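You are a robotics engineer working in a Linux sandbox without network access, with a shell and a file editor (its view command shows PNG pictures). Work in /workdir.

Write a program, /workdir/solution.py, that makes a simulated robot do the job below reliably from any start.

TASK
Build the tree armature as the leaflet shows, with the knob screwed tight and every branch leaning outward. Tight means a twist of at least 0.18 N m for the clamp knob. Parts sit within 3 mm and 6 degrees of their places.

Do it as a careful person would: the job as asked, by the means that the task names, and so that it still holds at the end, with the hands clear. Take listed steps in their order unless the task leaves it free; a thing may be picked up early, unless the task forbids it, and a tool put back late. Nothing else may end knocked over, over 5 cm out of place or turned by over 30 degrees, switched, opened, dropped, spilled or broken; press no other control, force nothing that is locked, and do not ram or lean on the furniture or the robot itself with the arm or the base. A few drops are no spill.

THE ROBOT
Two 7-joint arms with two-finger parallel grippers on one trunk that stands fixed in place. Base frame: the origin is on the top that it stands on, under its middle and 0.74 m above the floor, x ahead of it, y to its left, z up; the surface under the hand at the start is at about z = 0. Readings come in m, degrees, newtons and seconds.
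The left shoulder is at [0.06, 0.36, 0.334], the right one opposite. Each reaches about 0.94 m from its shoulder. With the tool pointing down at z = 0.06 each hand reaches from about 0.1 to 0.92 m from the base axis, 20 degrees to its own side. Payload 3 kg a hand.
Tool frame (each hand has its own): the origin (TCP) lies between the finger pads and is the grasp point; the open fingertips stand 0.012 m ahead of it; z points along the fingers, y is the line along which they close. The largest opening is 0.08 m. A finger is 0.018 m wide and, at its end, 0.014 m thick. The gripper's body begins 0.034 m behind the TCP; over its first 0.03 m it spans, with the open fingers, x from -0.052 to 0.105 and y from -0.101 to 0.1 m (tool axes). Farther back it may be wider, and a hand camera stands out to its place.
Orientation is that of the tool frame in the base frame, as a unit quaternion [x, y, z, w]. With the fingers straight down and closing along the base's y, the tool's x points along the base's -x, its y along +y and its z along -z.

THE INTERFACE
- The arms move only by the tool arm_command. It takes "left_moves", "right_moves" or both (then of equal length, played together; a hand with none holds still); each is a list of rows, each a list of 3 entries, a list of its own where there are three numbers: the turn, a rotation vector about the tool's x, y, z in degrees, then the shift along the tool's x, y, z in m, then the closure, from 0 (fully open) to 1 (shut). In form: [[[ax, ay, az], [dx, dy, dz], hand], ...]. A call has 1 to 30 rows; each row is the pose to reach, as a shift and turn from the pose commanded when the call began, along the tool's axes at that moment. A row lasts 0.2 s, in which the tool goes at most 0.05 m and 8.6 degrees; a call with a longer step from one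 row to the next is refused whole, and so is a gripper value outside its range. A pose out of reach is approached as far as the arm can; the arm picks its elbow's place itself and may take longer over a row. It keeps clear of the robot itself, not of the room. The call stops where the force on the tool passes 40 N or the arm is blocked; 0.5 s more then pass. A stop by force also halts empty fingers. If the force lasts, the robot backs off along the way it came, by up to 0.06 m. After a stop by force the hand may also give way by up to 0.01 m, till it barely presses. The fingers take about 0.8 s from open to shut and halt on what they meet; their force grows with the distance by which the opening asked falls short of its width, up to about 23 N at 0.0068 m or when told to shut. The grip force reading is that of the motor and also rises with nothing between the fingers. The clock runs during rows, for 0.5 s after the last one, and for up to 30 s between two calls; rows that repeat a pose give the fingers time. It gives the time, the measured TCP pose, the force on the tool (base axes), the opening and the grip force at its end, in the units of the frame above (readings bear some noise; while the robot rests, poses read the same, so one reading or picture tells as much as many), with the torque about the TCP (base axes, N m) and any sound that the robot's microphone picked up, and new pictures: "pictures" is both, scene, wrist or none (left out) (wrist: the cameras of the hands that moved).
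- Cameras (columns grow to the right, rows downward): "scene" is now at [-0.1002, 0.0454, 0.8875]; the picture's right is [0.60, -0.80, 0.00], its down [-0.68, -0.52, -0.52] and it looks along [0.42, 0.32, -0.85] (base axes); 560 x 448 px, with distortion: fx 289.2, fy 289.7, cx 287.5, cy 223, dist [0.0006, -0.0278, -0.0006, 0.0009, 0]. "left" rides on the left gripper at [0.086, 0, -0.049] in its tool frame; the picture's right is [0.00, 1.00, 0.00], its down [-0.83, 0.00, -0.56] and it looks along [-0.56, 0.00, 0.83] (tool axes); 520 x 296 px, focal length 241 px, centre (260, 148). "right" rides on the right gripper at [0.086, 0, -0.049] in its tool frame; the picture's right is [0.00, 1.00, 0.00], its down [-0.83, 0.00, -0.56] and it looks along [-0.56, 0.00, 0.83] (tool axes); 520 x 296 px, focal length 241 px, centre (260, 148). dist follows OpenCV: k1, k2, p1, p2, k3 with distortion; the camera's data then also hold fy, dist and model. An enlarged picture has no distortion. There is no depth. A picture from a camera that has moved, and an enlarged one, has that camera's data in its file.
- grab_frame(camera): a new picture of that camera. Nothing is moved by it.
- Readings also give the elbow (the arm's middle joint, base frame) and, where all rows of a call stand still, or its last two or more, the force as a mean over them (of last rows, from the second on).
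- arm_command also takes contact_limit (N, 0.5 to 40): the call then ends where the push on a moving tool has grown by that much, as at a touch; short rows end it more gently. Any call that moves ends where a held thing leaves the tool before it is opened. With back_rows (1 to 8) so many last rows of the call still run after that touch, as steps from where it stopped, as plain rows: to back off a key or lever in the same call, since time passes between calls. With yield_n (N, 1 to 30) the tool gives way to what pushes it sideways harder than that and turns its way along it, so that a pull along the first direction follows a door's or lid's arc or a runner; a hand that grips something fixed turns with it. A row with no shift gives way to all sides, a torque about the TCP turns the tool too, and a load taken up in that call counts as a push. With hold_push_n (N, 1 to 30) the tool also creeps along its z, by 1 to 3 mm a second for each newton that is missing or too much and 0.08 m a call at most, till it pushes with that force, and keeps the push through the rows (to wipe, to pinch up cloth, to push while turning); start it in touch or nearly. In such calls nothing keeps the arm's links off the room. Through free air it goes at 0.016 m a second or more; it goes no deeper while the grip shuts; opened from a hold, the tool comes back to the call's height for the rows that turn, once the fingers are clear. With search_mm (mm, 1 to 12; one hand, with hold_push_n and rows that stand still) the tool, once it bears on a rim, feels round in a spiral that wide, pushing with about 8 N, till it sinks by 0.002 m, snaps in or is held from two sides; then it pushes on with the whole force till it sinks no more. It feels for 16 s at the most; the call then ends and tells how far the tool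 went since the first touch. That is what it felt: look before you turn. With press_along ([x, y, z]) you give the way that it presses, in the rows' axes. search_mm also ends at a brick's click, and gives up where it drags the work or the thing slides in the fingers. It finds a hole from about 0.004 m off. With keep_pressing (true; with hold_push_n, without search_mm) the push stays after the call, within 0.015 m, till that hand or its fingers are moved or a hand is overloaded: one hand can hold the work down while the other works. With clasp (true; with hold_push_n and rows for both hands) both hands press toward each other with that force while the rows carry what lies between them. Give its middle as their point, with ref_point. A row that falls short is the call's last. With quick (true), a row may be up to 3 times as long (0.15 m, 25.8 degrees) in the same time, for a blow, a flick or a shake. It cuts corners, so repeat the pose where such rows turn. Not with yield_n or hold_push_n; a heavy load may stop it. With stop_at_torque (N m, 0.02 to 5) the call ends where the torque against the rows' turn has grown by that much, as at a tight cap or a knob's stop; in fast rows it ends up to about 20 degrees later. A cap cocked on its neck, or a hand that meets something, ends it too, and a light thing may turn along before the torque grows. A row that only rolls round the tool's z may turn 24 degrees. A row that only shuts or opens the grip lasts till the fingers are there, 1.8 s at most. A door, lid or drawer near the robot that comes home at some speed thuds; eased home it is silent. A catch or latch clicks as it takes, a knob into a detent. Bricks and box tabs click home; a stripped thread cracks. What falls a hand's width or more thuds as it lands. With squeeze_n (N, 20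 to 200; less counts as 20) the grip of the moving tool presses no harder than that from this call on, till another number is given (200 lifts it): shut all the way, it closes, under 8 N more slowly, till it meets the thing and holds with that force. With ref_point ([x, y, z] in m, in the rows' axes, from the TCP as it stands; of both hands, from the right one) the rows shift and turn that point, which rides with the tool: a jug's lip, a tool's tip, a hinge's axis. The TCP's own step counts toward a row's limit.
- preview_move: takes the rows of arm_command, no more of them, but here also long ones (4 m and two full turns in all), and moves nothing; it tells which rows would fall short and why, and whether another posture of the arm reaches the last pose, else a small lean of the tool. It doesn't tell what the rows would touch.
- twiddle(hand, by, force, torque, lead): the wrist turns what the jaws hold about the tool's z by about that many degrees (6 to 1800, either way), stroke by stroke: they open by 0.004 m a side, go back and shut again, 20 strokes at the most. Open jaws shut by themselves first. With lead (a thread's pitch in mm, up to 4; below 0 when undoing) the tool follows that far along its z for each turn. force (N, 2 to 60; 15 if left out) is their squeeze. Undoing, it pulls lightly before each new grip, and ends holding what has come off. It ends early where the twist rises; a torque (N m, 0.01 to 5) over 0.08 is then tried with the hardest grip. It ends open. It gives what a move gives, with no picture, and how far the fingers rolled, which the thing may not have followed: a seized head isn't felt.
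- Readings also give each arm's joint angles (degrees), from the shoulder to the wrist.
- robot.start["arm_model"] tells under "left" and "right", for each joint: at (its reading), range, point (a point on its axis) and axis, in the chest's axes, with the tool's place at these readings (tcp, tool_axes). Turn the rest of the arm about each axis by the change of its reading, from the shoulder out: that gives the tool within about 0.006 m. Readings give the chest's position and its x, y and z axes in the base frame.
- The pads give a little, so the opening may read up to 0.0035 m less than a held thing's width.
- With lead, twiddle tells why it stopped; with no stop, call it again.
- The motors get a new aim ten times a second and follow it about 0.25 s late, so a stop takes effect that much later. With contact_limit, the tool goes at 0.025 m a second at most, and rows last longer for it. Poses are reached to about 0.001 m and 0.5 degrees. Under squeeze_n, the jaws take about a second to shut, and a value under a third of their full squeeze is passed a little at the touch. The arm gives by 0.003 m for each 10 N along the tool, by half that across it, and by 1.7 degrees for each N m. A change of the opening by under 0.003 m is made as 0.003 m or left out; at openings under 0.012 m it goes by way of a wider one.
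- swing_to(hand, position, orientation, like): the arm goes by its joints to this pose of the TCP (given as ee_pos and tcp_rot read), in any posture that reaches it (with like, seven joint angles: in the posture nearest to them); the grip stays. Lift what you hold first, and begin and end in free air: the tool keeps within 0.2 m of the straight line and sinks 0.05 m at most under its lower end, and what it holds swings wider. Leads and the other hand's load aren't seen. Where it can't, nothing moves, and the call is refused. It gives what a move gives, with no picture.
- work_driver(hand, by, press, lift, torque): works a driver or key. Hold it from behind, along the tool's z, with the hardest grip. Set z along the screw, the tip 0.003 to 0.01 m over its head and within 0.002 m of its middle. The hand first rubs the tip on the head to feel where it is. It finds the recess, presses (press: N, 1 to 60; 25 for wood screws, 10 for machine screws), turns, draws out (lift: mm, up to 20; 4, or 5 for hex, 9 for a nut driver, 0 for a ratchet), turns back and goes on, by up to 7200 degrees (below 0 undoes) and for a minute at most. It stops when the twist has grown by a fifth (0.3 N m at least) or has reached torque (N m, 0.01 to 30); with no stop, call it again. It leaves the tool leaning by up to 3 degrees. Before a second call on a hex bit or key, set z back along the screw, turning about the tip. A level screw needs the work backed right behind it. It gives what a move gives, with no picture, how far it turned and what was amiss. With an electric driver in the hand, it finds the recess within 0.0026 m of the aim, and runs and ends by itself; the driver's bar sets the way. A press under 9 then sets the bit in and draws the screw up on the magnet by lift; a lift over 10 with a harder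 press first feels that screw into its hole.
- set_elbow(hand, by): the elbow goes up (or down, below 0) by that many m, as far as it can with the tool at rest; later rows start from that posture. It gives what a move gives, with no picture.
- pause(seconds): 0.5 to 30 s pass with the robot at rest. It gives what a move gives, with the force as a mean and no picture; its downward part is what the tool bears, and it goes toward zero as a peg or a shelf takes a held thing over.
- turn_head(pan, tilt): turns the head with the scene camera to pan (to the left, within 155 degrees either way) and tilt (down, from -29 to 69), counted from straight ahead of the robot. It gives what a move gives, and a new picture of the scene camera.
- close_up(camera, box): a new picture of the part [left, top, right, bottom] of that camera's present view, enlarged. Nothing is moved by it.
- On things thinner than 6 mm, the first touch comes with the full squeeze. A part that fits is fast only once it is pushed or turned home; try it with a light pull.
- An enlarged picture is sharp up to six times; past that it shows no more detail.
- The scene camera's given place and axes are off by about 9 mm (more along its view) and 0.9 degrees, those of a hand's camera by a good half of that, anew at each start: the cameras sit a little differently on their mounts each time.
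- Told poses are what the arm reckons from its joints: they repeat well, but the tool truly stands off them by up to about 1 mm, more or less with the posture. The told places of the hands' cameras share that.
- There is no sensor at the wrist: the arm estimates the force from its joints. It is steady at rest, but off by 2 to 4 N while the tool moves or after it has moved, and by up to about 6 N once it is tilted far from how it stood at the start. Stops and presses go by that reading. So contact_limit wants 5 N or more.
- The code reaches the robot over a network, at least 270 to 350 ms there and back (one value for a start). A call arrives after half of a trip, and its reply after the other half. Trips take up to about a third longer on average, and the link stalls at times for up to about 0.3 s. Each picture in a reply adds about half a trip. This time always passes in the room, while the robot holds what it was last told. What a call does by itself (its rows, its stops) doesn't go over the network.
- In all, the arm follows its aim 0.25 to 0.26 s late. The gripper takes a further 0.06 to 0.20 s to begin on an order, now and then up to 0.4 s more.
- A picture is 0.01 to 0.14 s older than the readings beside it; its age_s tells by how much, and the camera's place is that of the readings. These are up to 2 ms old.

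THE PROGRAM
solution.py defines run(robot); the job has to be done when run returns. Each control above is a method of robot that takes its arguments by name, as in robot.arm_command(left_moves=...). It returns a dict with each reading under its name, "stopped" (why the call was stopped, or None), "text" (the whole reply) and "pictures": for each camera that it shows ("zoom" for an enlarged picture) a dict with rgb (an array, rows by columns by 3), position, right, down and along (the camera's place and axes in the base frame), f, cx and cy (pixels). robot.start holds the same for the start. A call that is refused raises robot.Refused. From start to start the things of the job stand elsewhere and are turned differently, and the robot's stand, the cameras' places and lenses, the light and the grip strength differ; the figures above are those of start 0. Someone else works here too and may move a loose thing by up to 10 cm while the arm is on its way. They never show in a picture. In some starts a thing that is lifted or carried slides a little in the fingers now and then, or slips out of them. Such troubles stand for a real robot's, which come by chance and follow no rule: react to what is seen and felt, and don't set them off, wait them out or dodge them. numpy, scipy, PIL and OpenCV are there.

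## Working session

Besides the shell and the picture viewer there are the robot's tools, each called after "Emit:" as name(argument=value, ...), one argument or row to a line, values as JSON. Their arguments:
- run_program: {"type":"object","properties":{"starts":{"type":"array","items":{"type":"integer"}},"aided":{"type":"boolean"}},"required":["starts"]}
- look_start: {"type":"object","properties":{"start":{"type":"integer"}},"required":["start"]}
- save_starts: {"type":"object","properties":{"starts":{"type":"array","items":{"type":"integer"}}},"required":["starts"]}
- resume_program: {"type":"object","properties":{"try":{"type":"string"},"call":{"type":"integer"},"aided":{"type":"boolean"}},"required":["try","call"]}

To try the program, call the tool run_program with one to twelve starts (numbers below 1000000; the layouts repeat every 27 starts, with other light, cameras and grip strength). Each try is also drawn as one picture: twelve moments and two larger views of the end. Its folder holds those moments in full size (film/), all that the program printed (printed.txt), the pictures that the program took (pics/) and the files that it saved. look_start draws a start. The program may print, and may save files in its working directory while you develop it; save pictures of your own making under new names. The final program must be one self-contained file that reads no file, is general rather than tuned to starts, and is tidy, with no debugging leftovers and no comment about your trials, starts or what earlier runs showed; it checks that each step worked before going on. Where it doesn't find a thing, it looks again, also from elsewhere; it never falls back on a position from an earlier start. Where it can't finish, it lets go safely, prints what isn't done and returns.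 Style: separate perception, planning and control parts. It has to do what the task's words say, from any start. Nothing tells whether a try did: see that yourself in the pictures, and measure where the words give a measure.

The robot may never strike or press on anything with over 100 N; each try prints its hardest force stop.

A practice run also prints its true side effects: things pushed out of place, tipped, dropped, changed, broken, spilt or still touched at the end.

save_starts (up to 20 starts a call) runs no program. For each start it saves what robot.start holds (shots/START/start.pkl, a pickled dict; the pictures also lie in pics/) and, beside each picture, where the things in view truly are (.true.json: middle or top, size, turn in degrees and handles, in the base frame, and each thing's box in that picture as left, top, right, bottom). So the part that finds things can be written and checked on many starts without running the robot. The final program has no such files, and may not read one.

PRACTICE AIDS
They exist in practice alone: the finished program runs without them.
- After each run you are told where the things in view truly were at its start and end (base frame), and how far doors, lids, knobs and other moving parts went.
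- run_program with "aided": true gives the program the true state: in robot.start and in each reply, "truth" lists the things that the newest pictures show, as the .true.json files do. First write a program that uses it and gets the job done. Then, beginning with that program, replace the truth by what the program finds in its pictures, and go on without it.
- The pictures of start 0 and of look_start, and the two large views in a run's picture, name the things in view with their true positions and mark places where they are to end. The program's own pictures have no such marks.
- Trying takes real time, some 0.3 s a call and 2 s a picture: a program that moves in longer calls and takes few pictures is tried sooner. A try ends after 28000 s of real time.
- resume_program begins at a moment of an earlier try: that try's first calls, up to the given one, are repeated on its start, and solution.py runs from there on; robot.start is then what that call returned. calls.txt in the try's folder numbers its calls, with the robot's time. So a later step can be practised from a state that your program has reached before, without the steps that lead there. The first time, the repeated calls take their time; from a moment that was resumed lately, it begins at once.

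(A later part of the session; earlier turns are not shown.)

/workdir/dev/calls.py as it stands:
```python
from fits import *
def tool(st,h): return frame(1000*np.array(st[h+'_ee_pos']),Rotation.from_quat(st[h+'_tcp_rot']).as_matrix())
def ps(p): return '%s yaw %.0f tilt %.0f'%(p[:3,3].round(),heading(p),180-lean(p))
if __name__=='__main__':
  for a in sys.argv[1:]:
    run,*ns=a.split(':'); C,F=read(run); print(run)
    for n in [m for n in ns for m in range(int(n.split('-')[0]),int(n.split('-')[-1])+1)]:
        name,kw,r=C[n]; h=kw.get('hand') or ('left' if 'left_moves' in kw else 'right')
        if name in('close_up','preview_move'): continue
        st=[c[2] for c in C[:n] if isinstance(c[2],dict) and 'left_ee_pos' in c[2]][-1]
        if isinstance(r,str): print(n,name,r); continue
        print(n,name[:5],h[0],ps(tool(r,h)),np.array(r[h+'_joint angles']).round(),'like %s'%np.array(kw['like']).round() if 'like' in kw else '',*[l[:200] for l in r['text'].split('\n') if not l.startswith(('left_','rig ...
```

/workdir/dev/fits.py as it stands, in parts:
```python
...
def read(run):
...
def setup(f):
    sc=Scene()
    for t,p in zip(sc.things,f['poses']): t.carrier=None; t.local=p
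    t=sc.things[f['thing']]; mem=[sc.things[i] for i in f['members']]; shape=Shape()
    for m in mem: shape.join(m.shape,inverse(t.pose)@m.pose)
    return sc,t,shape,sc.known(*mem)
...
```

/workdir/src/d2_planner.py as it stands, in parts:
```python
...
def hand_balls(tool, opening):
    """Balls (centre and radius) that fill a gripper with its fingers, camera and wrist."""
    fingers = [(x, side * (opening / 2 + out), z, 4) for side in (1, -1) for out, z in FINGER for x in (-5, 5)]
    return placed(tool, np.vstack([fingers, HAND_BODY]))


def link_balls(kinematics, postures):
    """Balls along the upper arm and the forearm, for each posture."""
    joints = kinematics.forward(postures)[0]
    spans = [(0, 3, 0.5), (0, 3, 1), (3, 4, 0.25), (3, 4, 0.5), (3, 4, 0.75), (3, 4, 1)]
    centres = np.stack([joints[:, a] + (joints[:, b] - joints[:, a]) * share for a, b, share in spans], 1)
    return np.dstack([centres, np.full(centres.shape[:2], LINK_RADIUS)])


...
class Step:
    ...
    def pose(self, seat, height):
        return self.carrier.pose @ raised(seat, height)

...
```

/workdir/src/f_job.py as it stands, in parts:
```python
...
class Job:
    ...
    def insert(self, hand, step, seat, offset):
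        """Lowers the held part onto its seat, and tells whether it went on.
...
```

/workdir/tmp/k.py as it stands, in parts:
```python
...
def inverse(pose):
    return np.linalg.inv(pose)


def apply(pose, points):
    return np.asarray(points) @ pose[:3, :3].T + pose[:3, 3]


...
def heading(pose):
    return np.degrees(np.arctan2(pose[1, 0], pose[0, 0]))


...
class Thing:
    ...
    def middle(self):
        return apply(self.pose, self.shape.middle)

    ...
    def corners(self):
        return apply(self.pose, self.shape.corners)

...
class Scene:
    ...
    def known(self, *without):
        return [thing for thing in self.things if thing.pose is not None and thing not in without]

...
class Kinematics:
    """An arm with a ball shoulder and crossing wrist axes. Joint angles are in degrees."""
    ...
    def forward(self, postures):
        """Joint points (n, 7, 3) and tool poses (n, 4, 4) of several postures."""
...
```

```bash
cd /workdir; cat src/c2_scene*; cat dev/logwrap.py; cat dev/mk.sh; cat /tmp/w.py
```

```text
def best_fit(view, kind, guess, slack, others):
    """Fits a thing on the table; where its outline hides its turn, every turn is tried."""
    pivot = frame(apply(guess, kind.shape.middle))
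    if (kind not in RINGS and kind is not SPACER) or lean(guess) > 45:
        return fit([view], kind.shape, guess, slack, others, pivot)
    slack = np.r_[slack[:5], 6]
    matches = [fit([view], kind.shape, guess @ turn(Z, angle), slack, others, pivot) for angle in range(0, 90, 15)]
    return max(matches, key=lambda match: match.support)


def sightings_of(views, thing, slack, others, most):
    """Fits a thing in the views that show it best, and gives the sightings and their support."""
    def merit(view):
        shown = len(visible_samples(view, thing.shape, thing.pose, others)[0])
        return shown * view.scale(thing.middle) * unit(view.pose[:3, 3] - thing.middle)[2]

    merits = np.array([merit(view) for view in views])
    chosen = [views[i] for i in np.argsort(-merits)[:most] if merits[i] > 0.2 * merits.max()]
    sightings = [(view, thing, best_fit(view, thing.kind, thing.pose, slack, others)) for view in chosen]
    sightings.sort(key=lambda sighting: -sighting[2].support)
    support = np.mean([match.support for _, _, match in sightings[:2]] or 0)
    return [s for s in sightings if s[2].support > 0.4 and distance(s[2].pose, sightings[0][2].pose) < 25], support


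class Scene:
    """The things of the job, and where they are believed to be."""

    def __init__(self):
        self.board, self.holder = Thing('board', BOARD), Thing('holder', HOLDER)
        self.leaflet, self.spacer, self.knob = Thing('leaflet', LEAFLET), Thing('spacer', SPACER), Thing('knob', KNOB)
        self.rings = [Thing(f'{size} ring', kind) for size, kind in zip(('large', 'medium', 'small'), RINGS)]
        self.lower_hub, self.upper_hub = Thing('four-way hub', FOUR_WAY_HUB), Thing('two-way hub', TWO_WAY_HUB)
        self.post = Thing('post', POST, self.holder, shift(116.3, -8.5, 5))
        slots = [shift(38 * i - 120, -9, 5) @ turn(Z, 90) @ turn(Y, 3) for i in range(6)]
        self.long_branches = [Thing('long branch', LONG_BRANCH, self.holder, slot) for slot in slots[:4]]
        self.short_branches = [Thing('short branch', SHORT_BRANCH, self.holder, slot) for slot in slots[4:]]
        self.small_parts = [*self.rings, self.lower_hub, self.upper_hub, self.spacer, self.knob]
        self.branches = self.long_branches + self.short_branches
        self.things = [self.board, self.leaflet, self.holder, *self.small_parts, self.post, *self.branches]

    def known(self, *without):
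        return [thing for thing in self.things if thing.pose is not None and thing not in without]

    def missing(self):
        return [thing for thing in self.things if thing.local is None]

    def group(self, base):
        """A thing with all that it carries: the members, and their joint shape."""
        members, shape = [thing for thing in self.things if thing.rides_on(base)], Shape()
        for member in members:
            shape.join(member.shape, inverse(base.pose) @ member.pose)
        return members, shape

    def identify(self, views, thing, least, error=3, most=4):
        """Finds a missing thing on the table, apart from the known ones. Gives its sightings, if any."""
        best, best_worth, others = [], 0, self.known(thing)
        free = [(score, pose) for score, pose in spot(views, thing.kind, others, 12)
                if all(other.gap([pose[:3, 3] + 8 * Z])[0] > 6 for other in others)]
        for score, pose in free[:4]:
            if score + 1 > best_worth:
                thing.pose = pose
                sightings, support = sightings_of(views, thing, error * ON_TABLE, self.known(thing), most)
                if support > least and score + support > best_worth:
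                    best, best_worth = sightings, score + support
        thing.pose = best[0][2].pose if best else None
        if best and any(other.carrier is thing for other in self.things):
            self.orient(views, thing)
            best, _ = sightings_of(views, thing, ON_TABLE, self.known(thing), most)
        return best

    def orient(self, views, base):
        """Tells by what a thing carries which way round it stands."""
        members, shape = self.group(base)
        matches = [fit(views, shape, pose, (6, 2, 0, 0, 0, 1), self.known(*members), pose)
                   for pose in (base.pose @ turn(Z, angle) for angle in range(0, 360, base.kind.symmetry))]
        base.pose = max(matches, key=lambda match: match.support).pose

    def doubt(self, views, part, pose):
        """What speaks against a fallen part's pose: its colour, its place, or that it was missed there."""
        others, kind = self.known(part), part.kind
        inside, outline = apply(pose, kind.inside), apply(pose, part.shape.samples[:, 0])
        coloured = np.sort([view.sample(view.colour(kind.colour), inside[None]).mean() for view in views])
        sunken = np.min([other.gap(inside) for other in others if other is not self.post], axis=0) < -1
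        floating = min(outline[:, 2].min(), *(other.gap(outline).min() for other in others))
        strayed = np.linalg.norm((pose - part.missed_at[0])[:2, 3])
        return (0.4 * max(0.7 - coloured[-2:].mean(), 0) + 0.4 * sunken.mean() + max(strayed - 200, 0) / 2000
                + max(floating - 3, -outline[:, 2].min() - 2, 0) / 40 + 0.04 * (kind.settled(pose) is None)
                + 0.08 * sum(distance(pose, missed) < 8 for missed in part.missed_at))

    def weigh(self, views, part, guess):
        """The best pose of a fallen part round a guess, after its worth."""
        rated = [(match.support * (match.count > 0.4 * len(part.shape.samples)) - self.doubt(views, part, match.pose),
                  match.pose) for match in free_fits(views, part.kind, guess, self.known(part))]
        return max(rated, key=first)

    def recover(self, views, part, least):
        """Finds a part that has fallen or been moved, however and on whatever it lies."""
        others, kind, near = self.known(part), part.kind, part.missed_at[0][:3, 3]
        guesses = part.likely + part.missed_at
        for rest, ground in itertools.product(kind.rests, (0, 22)):
            guesses += [pose for _, pose in spot_outline(views, kind.shape, raised(rest, ground), near, others)]
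        if part in self.small_parts:
            guesses += [pose @ turn(Z, angle) for _, pose in spot(views, kind, others, 2) for angle in (0, 45)]
        else:
            guesses += spot_rod(views, kind, near, others)
        rated = sorted((self.weigh(views, part, pose) for pose in guesses), key=first)
        rated += [self.weigh(views, part, pose) for _, pose in rated[-3:]]
        best, pose = max(rated, key=first)
        if best > least:
            part.pose, part.views = pose, list(views)
            part.likely = [pose for worth, pose in sorted(rated, key=first)[-8:] if worth > best - 0.2]

    def reconsider(self, view, part):
        """Weighs the likely poses of a fallen part again, with one more view."""
        part.views.append(view)
        rivals = [pose for pose in part.likely if np.linalg.norm(apply(pose, part.shape.middle) - part.middle) < 30]
        _, part.pose = max((self.weigh(part.views, part, pose) for pose in [part.pose, *rivals]), key=first)

    def calibrate(self, views):
        """Finds all things in views from all round, and corrects the cameras' mounts by them."""
        for camera in {view.camera for view in views}:
            camera.white = table_colour([view for view in views if view.camera is camera])
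        sightings = self.identify(views, self.board, 0.4, error=6, most=8)
        if sightings:
            adjust(sightings, [self.board])
            sightings, _ = sightings_of(views, self.board, 2 * ON_TABLE, [], 8)
        sightings += self.find(views, 0.4)
        sure = [sighting for sighting in sightings if sighting[1] is not self.leaflet]
        if sure:
            adjust(sure, self.known())

    def find(self, views, least):
        """Looks for the missing things, and gives the sightings of those that stand as at first."""
        sightings = []
        for thing in self.missing():
            if not thing.missed_at or thing in (self.board, self.holder):
                sightings += self.identify(views, thing, least)
            elif len(views) > 2:
                self.recover(views, thing, least)
        return sightings

    def shows(self, view, thing):
        return len(visible_samples(view, thing.shape, thing.pose, self.known(thing))[0]) >= 30

    def refit(self, view, thing, slack, pivot=None, whole=False):
        """Corrects a thing's pose from a view, and tells whether the view bears it out."""
        members, shape = self.group(thing) if whole else ([thing], thing.shape)
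        others, best, least = self.known(*members), None, 0
        for widening in (1, 2, 4):
            if thing.carrier is None and not whole:
                match = best_fit(view, thing.kind, thing.pose, widening * slack, others)
            else:
                match = fit([view], shape, thing.pose, widening * slack, others, pivot)
            if match.support > SURE and match.support - 0.08 * widening > least:
                best, least = match.pose, match.support - 0.08 * widening
            if least > 0.65:
                break
        if best is not None:
            thing.pose = best
        return best is not None

    def verify(self, view, thing):
        """Refits a thing with the freedom that its way of standing leaves it."""
        if thing.carrier is None:
            if thing.views:
                self.reconsider(view, thing)
            settled = thing.kind.settled(thing.pose)
            if settled is None:
                return self.refit(view, thing, SEATED_SLACK)
            thing.pose = settled
            return self.refit(view, thing, STANDING_SLACK, whole=thing is self.holder)
        if thing is self.post:
            return self.refit(view, thing, POST_SLACK, thing.pose @ shift(z=20), whole=True)
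        return self.refit(view, thing, SEATED_SLACK)


# ---- development wrapper (not part of the final program)
import pickle as _pickle, traceback as _tb, time as _time
np.set_printoptions(precision=1, suppress=True, linewidth=200)
class _Log:
    def __init__(s, robot):
        s._r = robot; s.start = robot.start; s.Refused = robot.Refused; s._f = open('log.pkl', 'wb'); s._t = open('trace.txt', 'w'); s.n = -1; s.clock = 0; s._w('start', {}, robot.start)
    def say(s, *a): print('%d %.0fs' % (s.n, s.clock), *a, file=s._t, flush=True)
    def _w(s, name, kw, r):
        if name != 'fit': s.n += 1
        if isinstance(r, dict):
            s.clock = r.get('clock', s.clock)
            r = dict(r); r['pictures'] = {k: dict(p, rgb=cv2.imencode('.png', p['rgb'], [cv2.IMWRITE_PNG_COMPRESSION, 1])[1]) for k, p in (r.get('pictures') or {}).items()}
        _pickle.dump((name, kw, r), s._f); s._f.flush()
    def __getattr__(s, name):
        def call(**kw):
            try: r = getattr(s._r, name)(**kw)
            except s.Refused as e:
                s._w(name, kw, str(e)); s.say('REFUSED', name, e); raise
            s._w(name, kw, r)
            if r.get('stopped') and not kw.get('contact_limit'): s.say('STOPPED', name, r['stopped'][:150])
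            if name == 'set_elbow': s.say('  elbow', np.array(r[kw['hand'] + '_joint angles']))
            if 'fall short' in r['text']: s.say('  preview', r['text'][:200])
            for line in r['text'].split('\n'):
                if any(w in line for w in ('thud', 'click', 'crack', 'sound')): s.say('SOUND', line[:120])
            return r
        return call
def _hook(cls, name, after):
    f = getattr(cls, name)
    def g(*a, **k):
        try: r = f(*a, **k)
        except Trouble as e:
            if not getattr(e, 'told', 0): _L.say('TROUBLE', name, e); e.told = 1
            raise
        after(r, *a, **k); return r
    setattr(cls, name, g)
def _state(h): r = h.link.reading; return 'at %s F %s w %.1f' % (h.pose[:3, 3], np.array(r[h.side + '_contact_force']), h.opening)
def _install():
    fit0 = fit; last = []
    def fit1(*a, **k): m = fit0(*a, **k); last.append(m); return m
    globals()['fit'] = fit1
    refit0 = Scene.refit
    def refit1(s, view, thing, slack, pivot=None, whole=False):
        before = thing.pose; snap = [t.pose for t in s.things]; last.clear()
        ok = refit0(s, view, thing, slack, pivot, whole); m = max(last, key=lambda m: m.support); p = before if pivot is None else pivot
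        _L._w('fit', dict(n=view.n, mount=view.camera.mount, white=view.camera.white, tool=view.tool, opening=view.opening, poses=snap, thing=s.things.index(thing), slack=slack, pivot=pivot, whole=whole,
                          members=[i for i, t in enumerate(s.things) if (t.rides_on(thing) if whole else t is thing)], result=m.pose, support=m.support, held=isinstance(thing.carrier, Hand)), None)
        _L.say('  fit', 'held' if isinstance(thing.carrier, Hand) else '', thing.name, '%.2f/%d' % (m.support, m.count), difference(p, m.pose @ inverse(before) @ p), 'at', m.pose[:3, 3], '' if ok else 'FAILED'); return ok
    Scene.refit = refit1
    def looked(v, h, *a, **k): v.n = _L.n; v.opening = h.opening
    _hook(Hand, 'look', looked)
    _hook(Hand, 'glide', lambda r, h, g, *a, **k: np.abs(difference(h.pose, g)).max() > 0.6 and _L.say('  glide err', difference(g, h.pose)))
    _hook(Hand, 'feel', lambda r, h, g, *a, **k: _L.say('  feel err', difference(g, h.pose), _state(h), (r or '')[:60]))
    _hook(Hand, 'hop', lambda r, h, g, q: np.abs(q - h.link.reading[h.side + '_joint angles']).max() > 12 and _L.say('  swing', q, h.link.reading[h.side + '_joint angles']))
    _hook(Hand, 'screw', lambda r, h, *a, **k: _L.say('  screw', r, _state(h), h.link.reading['stopped']))
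    _hook(Job, 'reach', lambda r, j, p, *a, **k: _L.say('REACH', p.name, r.hand.side, 'tilt %.0f yaw %.0f cost %.1f' % (180 - lean(r.goal), heading(r.goal), r.cost), np.array(r.hand.link.reading[r.hand.side + '_joint angles'])))
    _hook(Hand, 'grasp', lambda r, h, *a: _L.say('  grip', _state(h), h.link.reading[h.side + '_gripper_force']))
    _hook(Job, 'insert', lambda r, j, h, st, seat, *a: _L.say('INSERT', st.part.name, r, a, 'tilt %.0f' % (180 - lean(h.pose)), difference(st.pose(seat, st.release), st.part.pose)))
    _hook(Hand, 'order', lambda *a, **k: None)
    _hook(Job, 'search', lambda r, j, *a, **k: None)
    _hook(Job, 'tighten', lambda r, j: _L.say('TIGHT', j.scene.knob.local[:3, 3]))
    _hook(Job, 'make_room', lambda r, j, p, *a: _L.say('MADE ROOM', p.name))
    _hook(Job, 'follow', lambda r, j, ro: r or _L.say('NOWAY', ro.hand.side, ro.cost, ro.goal is not None and ro.goal[:3, 3]))
    _hook(Job, 'mount', lambda r, j, st: _L.say('MOUNTED', st.part.name, 'wall %.0f' % (_time.time() - _T0)))
    _hook(Scene, 'find', lambda r, s, v, *a: v and _L.say('FIND', [(t.name[:9], t.pose[:2, 3].round()) for t in dict.fromkeys(x[1] for x in r) if t.pose is not None], 'missing', [t.name for t in s.missing()]))
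    recover0 = Scene.recover
    def recover1(s, views, part, least):
        snap = [t.pose for t in s.things]; last.clear(); t0 = _time.time(); recover0(s, views, part, least)
        _L._w('fit', dict(n=-1, recover=_L.n, views=[(v.n, v.camera.mount, v.camera.white, v.tool, v.opening) for v in views], poses=snap, thing=s.things.index(part), likely=part.likely, missed=part.missed_at, result=part.pose, least=least), None)
        top = sorted(last, key=lambda m: -m.support)[:4]
        _L.say('RECOVER', part.name, len(views), part.pose is not None and '%s lean %.0f' % (part.middle, lean(part.pose)), ['%.2f/%d %s' % (m.support, m.count, apply(m.pose, part.shape.middle).round()) for m in top], '%.0fs' % (_time.time() - t0))
    Scene.recover = recover1
    def drop(h, when):
        key = (h.load.name, when) if h.load else None
        if key in _DROPS:
            _DROPS.remove(key); _L.say('INJECTED DROP', key, h.load.middle)
            for c in (1 - min(h.opening + 25, 80) / 80, 1): h.link.call('arm_command', **{h.side + '_moves': [[[0, 0, 0], [0, 0, 0], c]] * 3})
            h.play([h.aim])
    swing0, load0 = Hand.swing, Job.sight_load
    def swing1(h, *a): drop(h, 'high'); r = swing0(h, *a); drop(h, 'arrive'); return r
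    def load1(j, h): drop(h, 'hover'); return load0(j, h)
    Hand.swing, Job.sight_load = swing1, load1
    glide0 = Hand.glide
    def glide1(h, g, *a):
        lifting = h.load is not None and getattr(h, 'fresh', 0); h.fresh = 0
        if lifting and (h.load.name, 'low') in _DROPS: glide0(h, raised(h.aim, 40)); drop(h, 'low')
        r = glide0(h, g, *a)
        if lifting and (h.load.name, 'side') in _DROPS:
            a = _RNG.uniform(0, 6.3); glide0(h, shift(9 * np.cos(a), 9 * np.sin(a), _RNG.uniform(-30, 20)) @ h.aim @ turn(Y, _RNG.uniform(-8, 8))); drop(h, 'side')
        if lifting: drop(h, 'lift')
        return r
    Hand.glide = glide1
    _hook(Hand, 'grasp', lambda r, h, *a: setattr(h, 'fresh', 1))
    _hook(Job, 'set_down', lambda r, j, st: _L.say('SET DOWN', st.part.name, st.part.middle))
    _hook(Scene, 'verify', lambda r, s, v, t: t.views and _L.say('  verified', t.name, r, t.middle, 'lean %.0f' % lean(t.pose)))
_PLANS = {}
_DROPS = []
_RANDOM = [(['post'], ['side', 'none']), (['long branch'], ['side']), (['short branch'], ['side', 'side', 'high'])]
_run = run
def run(robot):
    global _L, _T0, _RNG
    _T0 = _time.time(); _L = _Log(robot); _install()
    _DROPS.extend(_PLANS.get(int(round(abs(sum(robot.start['right_ee_pos']) + 2 * sum(robot.start['left_ee_pos'])) * 200)), []))
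    _RNG = _rng = np.random.default_rng(int(abs(sum(robot.start['right_ee_pos']) + 2 * sum(robot.start['left_ee_pos'])) * 1e4))
    for _names, _whens in _RANDOM: _DROPS.append((str(_rng.choice(_names)), str(_rng.choice(_whens))))
    _L.say('PLAN', _DROPS)
    try: _run(_L)
    except Exception: _L.say(_tb.format_exc()); print(_tb.format_exc()[-100:])
    print('clock %.0f wall %.0f calls %d' % (_L.clock, _time.time() - _T0, _L.n))
#!/bin/bash
cd /workdir
cat src/a_geometry.py src/b_models.py src/c_perception.py src/c2_scene.py src/d1_kinematics.py src/d2_planner.py $(ls src/e_*.py src/f_*.py 2>/dev/null) > tmp/k.py
if [ "$1" = dev ]; then cat tmp/k.py dev/logwrap.py > solution.py; fi
if [ "$1" = final ]; then cp tmp/k.py solution.py; fi
import sys; sys.path.insert(0,'/workdir/dev')
from calls import *
for run,n in (('021_start81',895),('021_start94',512)):
    C,F=read(run); K=Kinematics(C[0][2],'left'); r=C[n][2]; q=np.array(r['left_joint angles']); J,T=K.forward(q)
    hb=hand_balls(tool(r,'left'),10); lb=link_balls(K,q[None])[0]
    f=[f for f in F if 0<=f['n']<n][-1]; sc,*_=setup(f)
    print(run,n,'hand max x %.0f link max x %.0f'%((hb[:,0]+hb[:,3]).max(),(lb[:,0]+lb[:,3]).max()),'joints 4-6',J[0,4:].round().tolist(),'leaflet back',sc.leaflet.corners[:,0].max().round(),'gap leaflet',thing_gaps(hb,[sc.leaflet]).min().round(),thing_gaps(lb,[sc.leaflet]).min().round())
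    print('   in tool',apply(inverse(tool(r,'left')),J[0,3:]).round().tolist())
```

```bash
cd /workdir; ls runs | tail -15; cat dev/calls.py; grep -H "STOPPED" runs/021_start*/trace.txt | grep -v twiddle | cut -c1-220; grep -c "INSERT.*False" runs/021_start*/trace.txt runs/020_start*/trace.txt
```

```text
020_start65
020_start66
020_start67
021_start81
021_start82
021_start83
021_start84
021_start85
021_start86
021_start87
021_start88
021_start90
021_start91
021_start93
021_start94
from fits import *
def tool(st,h): return frame(1000*np.array(st[h+'_ee_pos']),Rotation.from_quat(st[h+'_tcp_rot']).as_matrix())
def ps(p): return '%s yaw %.0f tilt %.0f'%(p[:3,3].round(),heading(p),180-lean(p))
if __name__=='__main__':
  for a in sys.argv[1:]:
    run,*ns=a.split(':'); C,F=read(run); print(run)
    for n in [m for n in ns for m in range(int(n.split('-')[0]),int(n.split('-')[-1])+1)]:
        name,kw,r=C[n]; h=kw.get('hand') or ('left' if 'left_moves' in kw else 'right')
        if name in('close_up','preview_move'): continue
        st=[c[2] for c in C[:n] if isinstance(c[2],dict) and 'left_ee_pos' in c[2]][-1]
        if isinstance(r,str): print(n,name,r); continue
        print(n,name[:5],h[0],ps(tool(r,h)),np.array(r[h+'_joint angles']).round(),'like %s'%np.array(kw['like']).round() if 'like' in kw else '',*[l[:200] for l in r['text'].split('\n') if not l.startswith(('left_','right_','chest','head','clock','stops','left joints','right joints'))])
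runs/021_start84/trace.txt:394 954s STOPPED swing_to stopped (left hand): the force on the tool passed its limit at 40 N (the readings are from after the stop); the commanded pose is now the measured one
runs/021_start84/trace.txt:396 958s STOPPED swing_to stopped (left hand): the arm was blocked; the commanded pose is now the measured one
runs/021_start85/trace.txt:380 939s STOPPED swing_to stopped (left hand): the arm was blocked (hand on something outside); the commanded pose is now the measured one
runs/021_start85/trace.txt:392 972s STOPPED swing_to stopped (left hand): the held thing left the tool; the commanded pose is now the measured one
runs/021_start85/trace.txt:423 1069s STOPPED arm_command stopped in row 5 (right hand): the held thing left the tool; the commanded pose is now the measured one
runs/021_start85/trace.txt:489 1243s STOPPED arm_command stopped in row 3 (left hand): the arm was blocked (hand on something outside); the commanded pose is now the measured one
runs/021_start88/trace.txt:353 906s STOPPED swing_to stopped (left hand): the force on the tool passed its limit at 40 N (the readings are from after the stop); the commanded pose is now the measured one
runs/021_start88/trace.txt:354 909s STOPPED arm_command stopped in row 3 (left hand): the arm was blocked (hand on something outside); the commanded pose is now the measured one
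runs/021_start93/trace.txt:374 940s STOPPED swing_to stopped (left hand): the arm was blocked; the commanded pose is now the measured one
runs/021_start81/trace.txt:0
runs/021_start82/trace.txt:0
runs/021_start83/trace.txt:0
runs/021_start84/trace.txt:0
runs/021_start85/trace.txt:0
runs/021_start86/trace.txt:0
runs/021_start87/trace.txt:6
runs/021_start88/trace.txt:0
runs/021_start90/trace.txt:0
runs/021_start91/trace.txt:6
runs/021_start93/trace.txt:0
runs/021_start94/trace.txt:0
runs/020_start54/trace.txt:1
runs/020_start55/trace.txt:5
runs/020_start57/trace.txt:0
runs/020_start58/trace.txt:0
runs/020_start59/trace.txt:0
runs/020_start60/trace.txt:2
runs/020_start62/trace.txt:0
runs/020_start63/trace.txt:0
runs/020_start64/trace.txt:0
runs/020_start65/trace.txt:2
runs/020_start66/trace.txt:0
runs/020_start67/trace.txt:2
```

```bash
cd /workdir/dev; python calls.py 021_start84:388-397 021_start85:376-381:386-393 021_start88:349-355 021_start93:370-375 | cut -c1-260; grep -h "INSERT.*False" -B6 ../runs/021_start87/trace.txt ../runs/021_start91/trace.txt | grep "INSERT\|held" | cut -c1-170
```

```text
021_start84
389 arm_c l [488. 689.  97.] yaw -176 tilt 56 [-26.  49.  -4.  83. -20. 100. -20.] 
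390 arm_c l [488. 691.  19.] yaw -176 tilt 56 [-26.  59.  -4.  79. -20.  95. -19.]  stopped in row 18 (left hand): the force on the tool changed by as much as was asked; the commanded pose now lies on the row's line, as far along as the tool got
391 arm_c l [488. 691.  19.] yaw -176 tilt 56 [-26.  59.  -4.  79. -20.  95. -19.] 
392 arm_c l [487. 691.  97.] yaw -176 tilt 56 [-25.  49.  -5.  83. -20.  99. -21.] 
393 arm_c l [488. 691. 327.] yaw -176 tilt 56 [-23.  33.  -7.  77. -23. 121. -30.] 
394 swing l [521. 619. 335.] yaw 173 tilt 50 [-16.  26.  -5.  85. -22. 114. -29.] like [ 44. -24.  -6. 137.  11.  57. -51.] the left wrist leant on something, up to 115 N hardest press of base, trunk or arm so far: 108 N stopped (left hand): the force on the t
395 arm_c l [520. 620. 335.] yaw 174 tilt 50 [-16.  26.  -5.  85. -22. 114. -29.]  hardest press of base, trunk or arm so far: 108 N
396 swing l [521. 618. 335.] yaw 174 tilt 50 [-15.  26.  -5.  85. -22. 114. -29.] like [ 73.   4. -16. 107.  15. 124.  17.] the left wrist leant on something, up to 12 N hardest press of base, trunk or arm so far: 108 N stopped (left hand): the arm was blocked
397 arm_c l [521. 618. 335.] yaw 174 tilt 50 [-15.  26.  -5.  85. -22. 114. -29.]  hardest press of base, trunk or arm so far: 108 N
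021_start85
377 arm_c l [453. 636. 320.] yaw -60 tilt 15 [-44.  -9.   4. 131.  18.  62.  71.] 
379 arm_c l [453. 636. 320.] yaw -71 tilt 15 [-44.  -8.   4. 129.  16.  65.  61.] 
380 swing l [518. 669. 321.] yaw 178 tilt 51 [-21.  31.  -5.  78. -21. 115. -30.] like [-19.  36.  -5.  73. -26. 120. -39.] the left wrist leant on something, up to 47 N hardest press of base, trunk or arm so far: 47 N stopped (left hand): the arm was blocked 
381 arm_c l [518. 669. 321.] yaw 178 tilt 50 [-21.  31.  -5.  78. -21. 115. -30.]  the left wrist leant on something, up to 17 N hardest press of base, trunk or arm so far: 47 N
387 arm_c l [498. 666. 111.] yaw 170 tilt 56 [-18.  44.  -7.  91. -24.  94. -26.]  hardest press of base, trunk or arm so far: 47 N
388 arm_c l [498. 666.  31.] yaw 170 tilt 56 [-19.  53.  -7.  88. -23.  88. -24.]  hardest press of base, trunk or arm so far: 47 N
389 arm_c l [498. 666.  31.] yaw 170 tilt 56 [-19.  53.  -7.  88. -23.  88. -24.]  hardest press of base, trunk or arm so far: 47 N
390 arm_c l [498. 667. 110.] yaw 170 tilt 56 [-18.  44.  -8.  91. -24.  94. -26.]  hardest press of base, trunk or arm so far: 47 N
391 arm_c l [497. 667. 338.] yaw 170 tilt 56 [-15.  27. -10.  84. -27. 115. -36.]  hardest press of base, trunk or arm so far: 47 N
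392 swing l [432. 290. 392.] yaw -0 tilt 3 [  41.  -34.  -26.  138.  -14.   77. -157.] like [  60.  -33.  -26.  139.  -17.   89. -185.] heard: thud hardest press of base, trunk or arm so far: 47 N stopped (left hand): the held thing left the tool; the commande
393 arm_c l [432. 291. 393.] yaw 0 tilt 3 [  41.  -34.  -25.  138.  -14.   77. -157.]  heard: thud hardest press of base, trunk or arm so far: 47 N
021_start88
349 arm_c l [516. 617. 320.] yaw 0 tilt 15 [  17.  -13.  -47.  135.   -4.   42. -208.] 
351 arm_c l [516. 618. 320.] yaw 57 tilt 15 [   5.  -10.  -32.  134.  -19.   43. -138.] 
352 set_e l [516. 618. 320.] yaw 57 tilt 15 [   5.  -10.  -32.  134.  -19.   43. -138.]  left hand out of reach, approached as far as the arm can: row 1
353 swing l [544. 635. 325.] yaw 144 tilt 43 [-11.  26. -13.  85. -18. 106. -53.] like [-17.  39.  -6.  68. -18. 127. -25.] the left wrist leant on something, up to 50 N hardest press of base, trunk or arm so far: 40 N stopped (left hand): the force on the too
354 arm_c l [544. 635. 327.] yaw 144 tilt 43 [-11.  26. -13.  85. -18. 106. -53.]  the left wrist leant on something, up to 16 N hardest press of base, trunk or arm so far: 40 N stopped in row 3 (left hand): the arm was blocked (hand on something outside); the
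355 arm_c l [544. 635. 330.] yaw 144 tilt 43 [-11.  26. -13.  84. -18. 106. -53.]  the left wrist leant on something, up to 13 N hardest press of base, trunk or arm so far: 40 N
021_start93
370 arm_c l [482. 767.  18.] yaw -168 tilt 56 [-29.  70. -12.  57. -11. 104. -24.] 
371 arm_c l [482. 767.  18.] yaw -168 tilt 56 [-29.  70. -12.  57. -11. 104. -24.] 
372 arm_c l [482. 766.  98.] yaw -168 tilt 56 [-28.  60. -13.  64. -12. 108. -26.] 
373 arm_c l [482. 765. 326.] yaw -168 tilt 56 [-26.  48. -16.  54. -17. 129. -35.] 
374 swing l [503. 725. 331.] yaw -171 tilt 51 [-23.  40. -14.  64. -16. 122. -32.] like [ 33. -22.   3. 136.  -6.  50.  25.] the left wrist leant on something, up to 48 N hardest press of base, trunk or arm so far: 47 N stopped (left hand): the arm was blocked
375 arm_c l [503. 725. 331.] yaw -171 tilt 51 [-23.  40. -14.  64. -16. 122. -32.]  hardest press of base, trunk or arm so far: 47 N
129 270s   fit held post 0.90/75 [-0.2  0.   1.3 -0.2 -0.4  0.3] at [383.1 135.3  76. ] 
132 276s INSERT post False ((0, 0),) tilt 75 [ 0.3 -0.6 49.6  0.  -0.   0.2]
210 425s   fit held small ring 0.76/142 [-0.  -0.   3.9 -0.1  0.2  0.4] at [383.4 136.9 223.3] 
213 434s INSERT small ring False ((0, 0),) tilt 0 [ 0.2 -0.2 93.9 -0.2  0.1 -0. ]
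220 441s   fit held small ring 0.80/145 [ 0.  -0.1 -1.1 -0.3 -0.  -0.5] at [382.5 137.5 227.7] 
223 450s INSERT small ring False ((0, 0),) tilt 0 [ 0.2 -0.3 93.  -0.3  0.1 -0. ]
230 457s   fit held small ring 0.77/141 [-0.1  0.  -0.1 -0.3  0.2  1.3] at [383.1 137.9 227.5] 
233 466s INSERT small ring False ((1.2, 0),) tilt 0 [ 1.8  0.3 92.7  0.2 -0.2  0. ]
240 473s   fit held small ring 0.76/140 [ 0.1 -0.1 -0.3 -0.2 -0.2  1.7] at [382.8 137.5 227.6] 
243 482s INSERT small ring False ((-1.2, 0),) tilt 1 [-0.7 -0.6 94.  -0.   0.1 -0. ]
248 484s   fit held small ring 0.84/139 [ 0.  -0.  -0.6 -0.1 -0.1  2. ] at [382.8 136.7 228.7] 
251 493s INSERT small ring False ((0, 1.2),) tilt 0 [ 1.1  0.2 93.5 -0.1 -0.1  0.3]
411 944s   fit held long branch 0.90/80 [-0.1  0.2 -2.2  0.2 -0.2  0. ] at [394.4 212.8 148.9] 
414 952s INSERT long branch False ((0, 0),) tilt 1 [ 0.8  0.1 46.8 -0.2 -0.   0. ]
419 954s   fit held long branch 0.92/79 [ 0.   0.1 -0.7  0.1  0.3 -0. ] at [393.6 211.6 147.6] 
422 961s INSERT long branch False ((0, 0),) tilt 2 [-0.1  1.2 46.8  0.   0.2  0. ]
427 963s   fit held long branch 0.97/79 [-0.1  0.2 -1.   0.1  0.  -0.1] at [394.  211.5 148.4] 
430 970s INSERT long branch False ((1.2, 0),) tilt 2 [ 1.5  0.2 44.6 -0.3 -0.1 -0. ]
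435 972s   fit held long branch 0.91/80 [ 0.1 -0.4  1.1 -0.3  0.5  0.1] at [393.1 211.6 146.4] 
438 980s INSERT long branch False ((-1.2, 0),) tilt 2 [-0.8  1.3 46.2  0.3  0.  -0.6]
443 982s   fit held long branch 0.95/80 [-0.  -0.   0.9 -0.4 -0.1 -0.5] at [392.5 212.  145.7] 
446 989s INSERT long branch False ((0, 1.2),) tilt 2 [-0.4  2.3 49.2 -0.   0.   0.2]
451 991s   fit held long branch 0.91/79 [-0.   0.2 -1.   0.4  0.   0.4] at [393.1 212.  148.6] 
454 999s INSERT long branch False ((0, -1.2),) tilt 2 [ 0.6  0.6 46.8  0.2 -0.1 -0.2]
```

View /workdir/start0/pics/000_scene.png

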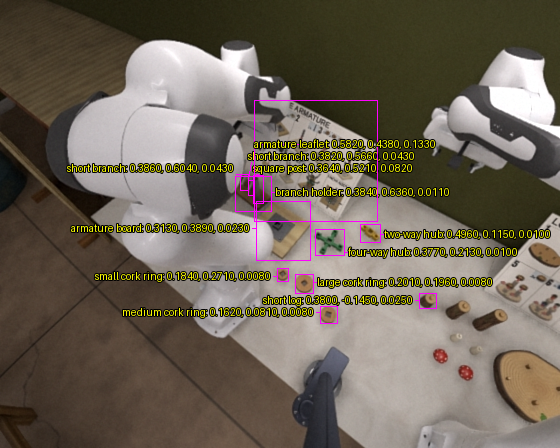

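```bash
cd /workdir/dev; cat > /tmp/w2.py <<'E'
import sys; sys.path.insert(0,'/workdir/dev')
from calls import *
for run,n in (('021_start84',394),('021_start85',380),('021_start88',353),('021_start93',374),('021_start85',489),('021_start81',895),('021_start94',512)):
    C,F=read(run); K=Kinematics(C[0][2],'left'); r=C[n][2]; q=np.array(r['left_joint angles']); J,T=K.forward(q)
    hb=hand_balls(tool(r,'left'),10); lb=link_balls(K,q[None])[0]
    f=[f for f in F if 0<=f['n']<n][-1]; sc,*_=setup(f)
    t=tool(r,'left')
    print(run,n,'hand max x %.0f link max x %.0f'%((hb[:,0]+hb[:,3]).max(),(lb[:,0]+lb[:,3]).max()),'joints 4-6',J[0,4:].round().tolist(),'leaflet back',sc.leaflet.corners[:,0].max().round(), 'leaflet', sc.leaflet.pose[:3,3].round(), round(heading(sc.leaflet.pose)))
    print('   in tool',apply(inverse(t),J[0,3:]).round().tolist(), 'x in tool', t[0,:3].round(2), 'tool', t[:3,3].round(), q)
print(np.array(C[0][2]['arm_model']['left']['point']), C[0][2]['arm_model']['left']['axis'], C[0][2]['arm_model']['left']['range'])
E
python /tmp/w2.py; sed -n 1,200p ../runs/021_start87/trace.txt | grep -n "" | sed -n '/small ring/,$p' | head -50 | cut -c1-200
```

```text
021_start84 394 hand max x 729 link max x 700 joints 4-6 [[625.0, 560.0, 526.0], [625.0, 560.0, 526.0], [597.0, 609.0, 399.0]] leaflet back 705.0 leaflet [589. 289.   0.] -85
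   in tool [[341.0, -225.0, 19.0], [77.0, -42.0, -207.0], [77.0, -42.0, -207.0], [-0.0, 0.0, -100.0]] x in tool [-0.6  0.1 -0.8] tool [521. 619. 335.] [-15.5  25.6  -5.3  85.1 -21.9 114.  -29. ]
021_start85 380 hand max x 727 link max x 702 joints 4-6 [[627.0, 620.0, 510.0], [627.0, 620.0, 510.0], [595.0, 666.0, 383.0]] leaflet back 713.0 leaflet [602. 236.  -0.] -94
   in tool [[333.0, -226.0, 27.0], [76.0, -44.0, -207.0], [76.0, -44.0, -207.0], [-0.0, -0.0, -100.0]] x in tool [-0.6  0.  -0.8] tool [518. 669. 321.] [-21.1  31.4  -5.   78.2 -21.4 115.4 -29.8]
021_start88 353 hand max x 733 link max x 696 joints 4-6 [[621.0, 573.0, 526.0], [621.0, 573.0, 526.0], [611.0, 624.0, 398.0]] leaflet back 724.0 leaflet [623. 272.  -0.] -89
   in tool [[241.0, -365.0, -28.0], [53.0, -70.0, -207.0], [53.0, -70.0, -207.0], [0.0, 0.0, -99.0]] x in tool [-0.6  0.4 -0.7] tool [544. 635. 325.] [-11.2  26.1 -12.6  84.9 -17.8 105.6 -53.1]
021_start93 374 hand max x 713 link max x 699 joints 4-6 [[624.0, 696.0, 519.0], [624.0, 696.0, 519.0], [581.0, 736.0, 394.0]] leaflet back 713.0 leaflet [612. 353.  -0.] -89
   in tool [[303.0, -213.0, 66.0], [75.0, -46.0, -207.0], [75.0, -46.0, -207.0], [-0.0, 0.0, -100.0]] x in tool [-0.6 -0.1 -0.8] tool [503. 725. 331.] [-22.6  39.8 -13.8  64.1 -16.  122.5 -31.6]
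021_start85 489 hand max x 634 link max x 635 joints 4-6 [[560.0, 302.0, 314.0], [560.0, 302.0, 314.0], [484.0, 248.0, 211.0]] leaflet back 713.0 leaflet [602. 236.  -0.] -94
   in tool [[-432.0, 16.0, -18.0], [-88.0, 8.0, -207.0], [-88.0, 8.0, -207.0], [0.0, -1.0, -100.0]] x in tool [ 0.3  0.1 -0.9] tool [390. 223. 190.] [ -15.8   28.8   24.7  118.3   17.9  107.2 -185.6]
021_start81 895 hand max x 648 link max x 608 joints 4-6 [[533.0, 728.0, 237.0], [533.0, 728.0, 237.0], [541.0, 761.0, 102.0]] leaflet back 697.0 leaflet [585. 437.  -0.] -94
   in tool [[436.0, -188.0, -272.0], [82.0, -31.0, -207.0], [82.0, -31.0, -207.0], [-0.0, -0.0, -100.0]] x in tool [-0.8 -0.1 -0.5] tool [488. 753.  17.] [-35.9  48.7  -2.6  91.9 -14.3  68.6 -20.8]
021_start94 512 hand max x 569 link max x 505 joints 4-6 [[430.0, 454.0, 248.0], [430.0, 454.0, 248.0], [489.0, 466.0, 123.0]] leaflet back 722.0 leaflet [623. 200.  -0.] -91
   in tool [[324.0, -120.0, -504.0], [85.0, -26.0, -207.0], [85.0, -26.0, -207.0], [0.0, 0.0, -100.0]] x in tool [-0.9  0.3 -0.2] tool [466. 472.  26.] [-11.   22.5  -3.2 141.7 -12.6  28.9 -17.4]
[[ 0.1  0.4  0. ]
 [ 0.1  0.4  0. ]
 [-0.1  0.3  0.3]
 [ 0.   0.3  0.3]
 [ 0.4  0.5  0.2]
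 [ 0.4  0.5  0.2]
 [ 0.4  0.5  0.1]] [[0.0, 0.0, -1.0], [-0.3737, 0.9276, 0.0], [0.3787, 0.1526, -0.9129], [-0.3869, 0.9221, -0.0064], [-0.8274, -0.3441, 0.4439], [-0.3837, 0.9235, 0.0008], [0.0009, -0.0005, 1.0]] [[-164.0, 164.0], [-99.0, 99.0], [-164.0, 164.0], [6.0, 174.0], [-164.0, 164.0], [-33.0, 179.0], [-209.0, 119.0]]
79:199 403s   fit  small ring 0.97/148 [ 0.1 -1.3  0.5  0.   0.   6.3] at [236.   95.6   0.5] 
80:201 412s   feel err [-0.3  0.   0.3 -0.1  0.1 -0.1] at [236.3  95.6  17.2] F [-1.4 -1.7 -0.4] w 55.9 
81:201 412s REACH small ring right tilt 0 yaw 177 cost 0.5 [ 67.6  28.1   1.  136.9  -1.4  14.9  72.4]
82:202 413s   grip at [236.3  95.6  17.3] F [-1.4 -1.6 -0.2] w 37.0 20.9
83:208 425s   fit  board 0.95/104 [-1.4  0.5 -0.5 -0.  -0.   0.1] at [382.3 137.2  -0.5] 
84:209 425s   fit  post 0.93/159 [-0.6  0.6  0.1  0.  -0.4 -0.3] at [382.3 137.5  24. ] 
85:210 425s   fit held small ring 0.76/142 [-0.  -0.   3.9 -0.1  0.2  0.4] at [383.4 136.9 223.3] 
86:211 428s   glide err [-0.1 -0.1  0.6  0.1 -0.2 -0.1]
87:212 432s   feel err [ -0.5  -0.8 -29.9   0.1  -0.2  -0.1] at [382.1 138.5 184.6] F [-0.5 -0.3 -1.9] w 36.6 stopped in row 15 (right hand): the force on the tool change
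88:213 434s   glide err [ 0.4  0.8 -0.9  0.   0.   0.1]
89:213 434s INSERT small ring False ((0, 0),) tilt 0 [ 0.2 -0.2 93.9 -0.2  0.1 -0. ]
90:218 441s   fit  board 1.00/105 [ 1.   0.  -0.4 -0.   0.   0.1] at [382.4 138.1  -0.4] 
91:219 441s   fit  post 0.93/160 [ 0.5  0.2  0.1 -0.   0.1 -0.3] at [382.6 138.   24.1] 
92:220 441s   fit held small ring 0.80/145 [ 0.  -0.1 -1.1 -0.3 -0.  -0.5] at [382.5 137.5 227.7] 
93:222 448s   feel err [ -0.1  -0.3 -30.2   0.1  -0.2   0. ] at [383.1 138.2 184. ] F [ 0.9 -0.3 -0.2] w 36.6 stopped in row 15 (right hand): the force on the tool change
94:223 450s INSERT small ring False ((0, 0),) tilt 0 [ 0.2 -0.3 93.  -0.3  0.1 -0. ]
95:228 457s   fit  board 0.99/103 [-1.3 -0.2 -0.3 -0.  -0.  -0. ] at [382.4 136.8  -0.3] 
96:229 457s   fit  post 0.89/161 [-0.6 -0.2  0.2  0.1 -0.2  0.1] at [382.5 137.2  24.5] 
97:230 457s   fit held small ring 0.77/141 [-0.1  0.  -0.1 -0.3  0.2  1.3] at [383.1 137.9 227.5] 
98:232 464s   feel err [ -0.2  -0.3 -29.7  -0.2   0.1  -0. ] at [382.  136.3 183.7] F [ 0.8 -1.5  0.3] w 36.6 stopped in row 15 (right hand): the force on the tool change
99:233 466s INSERT small ring False ((1.2, 0),) tilt 0 [ 1.8  0.3 92.7  0.2 -0.2  0. ]
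100:238 473s   fit  board 1.00/104 [ 1.7  0.3 -0.5 -0.  -0.  -0.1] at [382.4 138.6  -0.5] 
101:239 473s   fit  post 0.87/159 [ 0.4  0.4  0.  -0.1  0.6 -0.3] at [382.8 138.7  24.3] 
102:240 473s   fit held small ring 0.76/140 [ 0.1 -0.1 -0.3 -0.2 -0.2  1.7] at [382.8 137.5 227.6] 
103:242 480s   feel err [ -0.1  -0.6 -29.2   0.1  -0.    0. ] at [384.2 137.5 182.7] F [ 0.7 -1.1 -0.8] w 36.6 stopped in row 15 (right hand): the force on the tool change
104:243 482s   glide err [ 0.1  0.6 -1.   0.  -0.   0. ]
105:243 482s INSERT small ring False ((-1.2, 0),) tilt 1 [-0.7 -0.6 94.  -0.   0.1 -0. ]
106:245 484s   glide err [ 0.2  0.2 -0.8  0.1 -0.   0. ]
107:246 484s   fit  board 1.00/103 [-0.2  0.1 -0.2 -0.   0.   0.1] at [382.3 138.4  -0.2] 
108:247 484s   fit  post 0.86/166 [ 0.2  0.3  0.1 -0.5 -0.3 -0.5] at [382.8 138.2  24.7] 
109:248 484s   fit held small ring 0.84/139 [ 0.  -0.  -0.6 -0.1 -0.1  2. ] at [382.8 136.7 228.7] 
110:249 487s   glide err [-0.2  0.7 -0.7  0.1 -0.2  0.2]
111:250 491s   feel err [ -0.1  -0.1 -28.4   0.2  -0.4  -0.3] at [383.6 136.8 181.6] F [ 0.9 -1.4  0.1] w 36.6 stopped in row 16 (right hand): the force on the tool change
112:251 493s   glide err [-0.7 -0.1 -0.5 -0.3  0.3  0. ]
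113:251 493s INSERT small ring False ((0, 1.2),) tilt 0 [ 1.1  0.2 93.5 -0.1 -0.1  0.3]
114:253 495s   glide err [-0.9 -0.1 -0.4 -0.4  0.6  0.3]
115:254 495s   fit  board 0.98/104 [-0.   0.1 -0.5 -0.   0.  -0. ] at [382.2 138.3  -0.5] 
116:255 495s   fit  post 0.85/169 [ 0.1 -0.2  0.1  0.5 -0.1 -0.1] at [382.6 138.   24.5] 
117:256 495s   fit held small ring 0.91/141 [ 0.5 -0.  -0.8 -0.1 -2.9  5.1] at [385.  138.3 228.9] 
118:257 498s   glide err [-0.2 -0.3 -0.9 -0.1  0.4  0.3]
119:258 503s   feel err [ 0.5 -0.2 -0.4 -0.1  0.4  0.3] at [383.2 139.4 152.7] F [ 0.3 -0.8 -0.1] w 36.6 
120:258 503s INSERT small ring True ((0, -1.2),) tilt 3 [-0.3 -0.7  0.5  0.4 -0.  -0.4]
121:261 507s   fit  board 0.98/115 [ 0.2 -0.4 -0.1 -0.  -0.   0. ] at [382.7 138.5  -0.1] 
122:262 507s   fit  post 0.86/247 [ 0.2 -0.   0.   0.2 -0.3  0.2] at [383.  137.8  24.9] 
123:262 507s   fit  small ring 0.93/108 [ 0.1  0.1  0.3  0.2  0.1 -0.7] at [382.9 138.   81.2] 
124:262 507s MOUNTED small ring wall 1060
125:263 511s   glide err [-0.7 -0.4 -0.  -0.1  0.5 -0. ]
126:268 518s   fit  four-way hub 0.89/507 [-0.1  0.3  0.6  0.  -0.   0. ] at [519.9   0.3   0.6] 
127:270 525s   feel err [-0.   0.2 -0.2 -0.2 -0.1  0.2] at [519.7   0.1  18.8] F [-0.5 -0.9  0.8] w 55.6 
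128:270 525s REACH four-way hub right tilt 0 yaw -33 cost 0.0 [  39.9   37.1   -1.7  117.3    2.3   25.9 -109.9]
```

```bash
cd /workdir/dev; cat ed.py; cat fits.py | head -40; python - <<'E'
from calls import *
C,F=read('021_start94')
for s in ('left','right'):
    m=C[0][2]['arm_model'][s]; print(s, np.array(m['axis']).round(2).tolist(), m['at'])
print(C[512][2]['text'][-400:])
f=[f for f in F if 0<=f['n']<512][-1]; sc,*_=setup(f); print([(t.name,t.middle.round()) for t in sc.known()])
print({k:(v if k!='rgb' else 0) for k,v in C[0][2]['pictures']['scene'].items()})
E
```

```text
def sub(p,a,b):
    p='/workdir/src/'+p+'.py'; s=open(p).read(); assert s.count(a)==1,(p,a,s.count(a)); open(p,'w').write(s.replace(a,b))
def between(p,a,z,b):
    p='/workdir/src/'+p+'.py'; s=open(p).read(); assert s.count(a)==1,(p,a,s.count(a)); i=s.index(a); j=s.index(z,i+1) if z else len(s); open(p,'w').write(s[:i]+b+s[j:])
import sys,time,pickle,os; sys.path.insert(0,'/workdir/dev'); sys.path.insert(0,'/workdir/tmp')
import cv2,glob,numpy as np
import k,draw
from k import *
np.set_printoptions(precision=1,suppress=True,linewidth=200)
def read(run):
    run=sorted(glob.glob(f'/workdir/runs/{run}'))[0]; C=[]; F=[]
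    with open(run+'/log.pkl','rb') as f:
        while True:
            try: n,kw,r=pickle.load(f)
            except (EOFError,pickle.UnpicklingError): break
            if n=='fit': F.append(kw)
            else: C.append((n,kw,r))
    return C,F
class Cam: pass
def view_of(C,f):
    p=dict(C[f['n']][2]['pictures']['zoom']); p['rgb']=cv2.imdecode(p['rgb'],1); c=Cam(); c.mount,c.white=f['mount'],f['white']
    return View(p,c,f['tool'],f['opening'])
def setup(f):
    sc=Scene()
    for t,p in zip(sc.things,f['poses']): t.carrier=None; t.local=p
    t=sc.things[f['thing']]; mem=[sc.things[i] for i in f['members']]; shape=Shape()
    for m in mem: shape.join(m.shape,inverse(t.pose)@m.pose)
    return sc,t,shape,sc.known(*mem)
NAMES=[t.name for t in Scene().things]
def show(C,f,pose=None,s=1.3,txt=''):
    v=view_of(C,f); sc,t,shape,others=setup(f); im=draw.base(v,s); draw.dots(im,k,v,shape,f['result'] if pose is None else pose,others,s)
    cv2.putText(im,f"{f['n']} {t.name} {f['support']:.2f} {txt}",(4,16),0,0.55,(255,0,0),2); return im
def truth_of(C,n,name):
    return [t for t in C[n][2].get('truth') or [] if name.split()[0] in t['name'] and name.split()[-1] in t['name']]
if __name__=='__main__':
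    ims=[]
    for a in sys.argv[1:]:
        run,*ns=a.split(':'); C,F=read(run)
        for n in ns:
            n,_,nm=n.partition('/'); ims+=[show(C,f) for f in F if f['n']==int(n) and nm in NAMES[f['thing']]][-1:]
    draw.grid(ims,2)
left [[0.0, 0.0, -1.0], [-0.37, 0.93, 0.0], [0.38, 0.15, -0.91], [-0.39, 0.92, -0.01], [-0.83, -0.34, 0.44], [-0.38, 0.92, 0.0], [0.0, -0.0, 1.0]] [-21.94, -24.09, -0.9, 140.44, -0.46, 63.69, -22.64]
right [[0.0, 0.0, 1.0], [-0.62, 0.79, 0.0], [0.26, 0.21, 0.94], [-0.67, 0.74, 0.02], [0.7, 0.63, -0.34], [-0.67, 0.74, -0.0], [0.0, 0.0, -1.0]] [38.11, 19.48, 4.01, 90.4, -1.43, 70.16, 42.41]
of: [220.0, -190.0]
the left forearm leant on something, up to 41 N
chest position: [-0.0001, 0.0001, 0.3339]
chest axes: [[1.0, -0.0001, 0.0], [0.0001, 1.0, 0.0], [0.0, 0.0, 1.0]]
head pan, tilt: [33.2, 59.5]
hardest press of base, trunk or arm so far: 39 N
stops so far: 1
stopped in row 17 (left hand): the arm was blocked (forearm on something outside); the commanded pose is now the measured one
[('board', array([421., 242.,  22.])), ('leaflet', array([623., 200., 134.])), ('holder', array([406., 529.,  11.])), ('large ring', array([422., 241.,  58.])), ('medium ring', array([422., 242.,  74.])), ('small ring', array([422., 242.,  90.])), ('four-way hub', array([422., 242., 108.])), ('two-way hub', array([422., 242., 157.])), ('spacer', array([422., 242., 132.])), ('knob', array([422., 242., 177.])), ('post', array([422., 242., 102.])), ('long branch', array([494., 241., 152.])), ('long branch', array([351., 243., 153.])), ('long branch', array([424., 314., 152.])), ('long branch', array([422., 170., 153.])), ('short branch', array([436., 473.,  17.])), ('short branch', array([410., 459.,  43.]))]
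{'position': array([-0.1,  0. ,  0.9]), 'right': array([ 0.5, -0.8,  0. ]), 'down': array([-0.7, -0.5, -0.5]), 'along': array([ 0.4,  0.3, -0.9]), 'f': 281.7, 'cx': 287.5, 'cy': 223.0, 'fy': 282.2, 'dist': array([ 0., -0., -0.,  0.,  0.]), 'model': 'radial', 'age_s': 0.049, 'rgb': 0}
```

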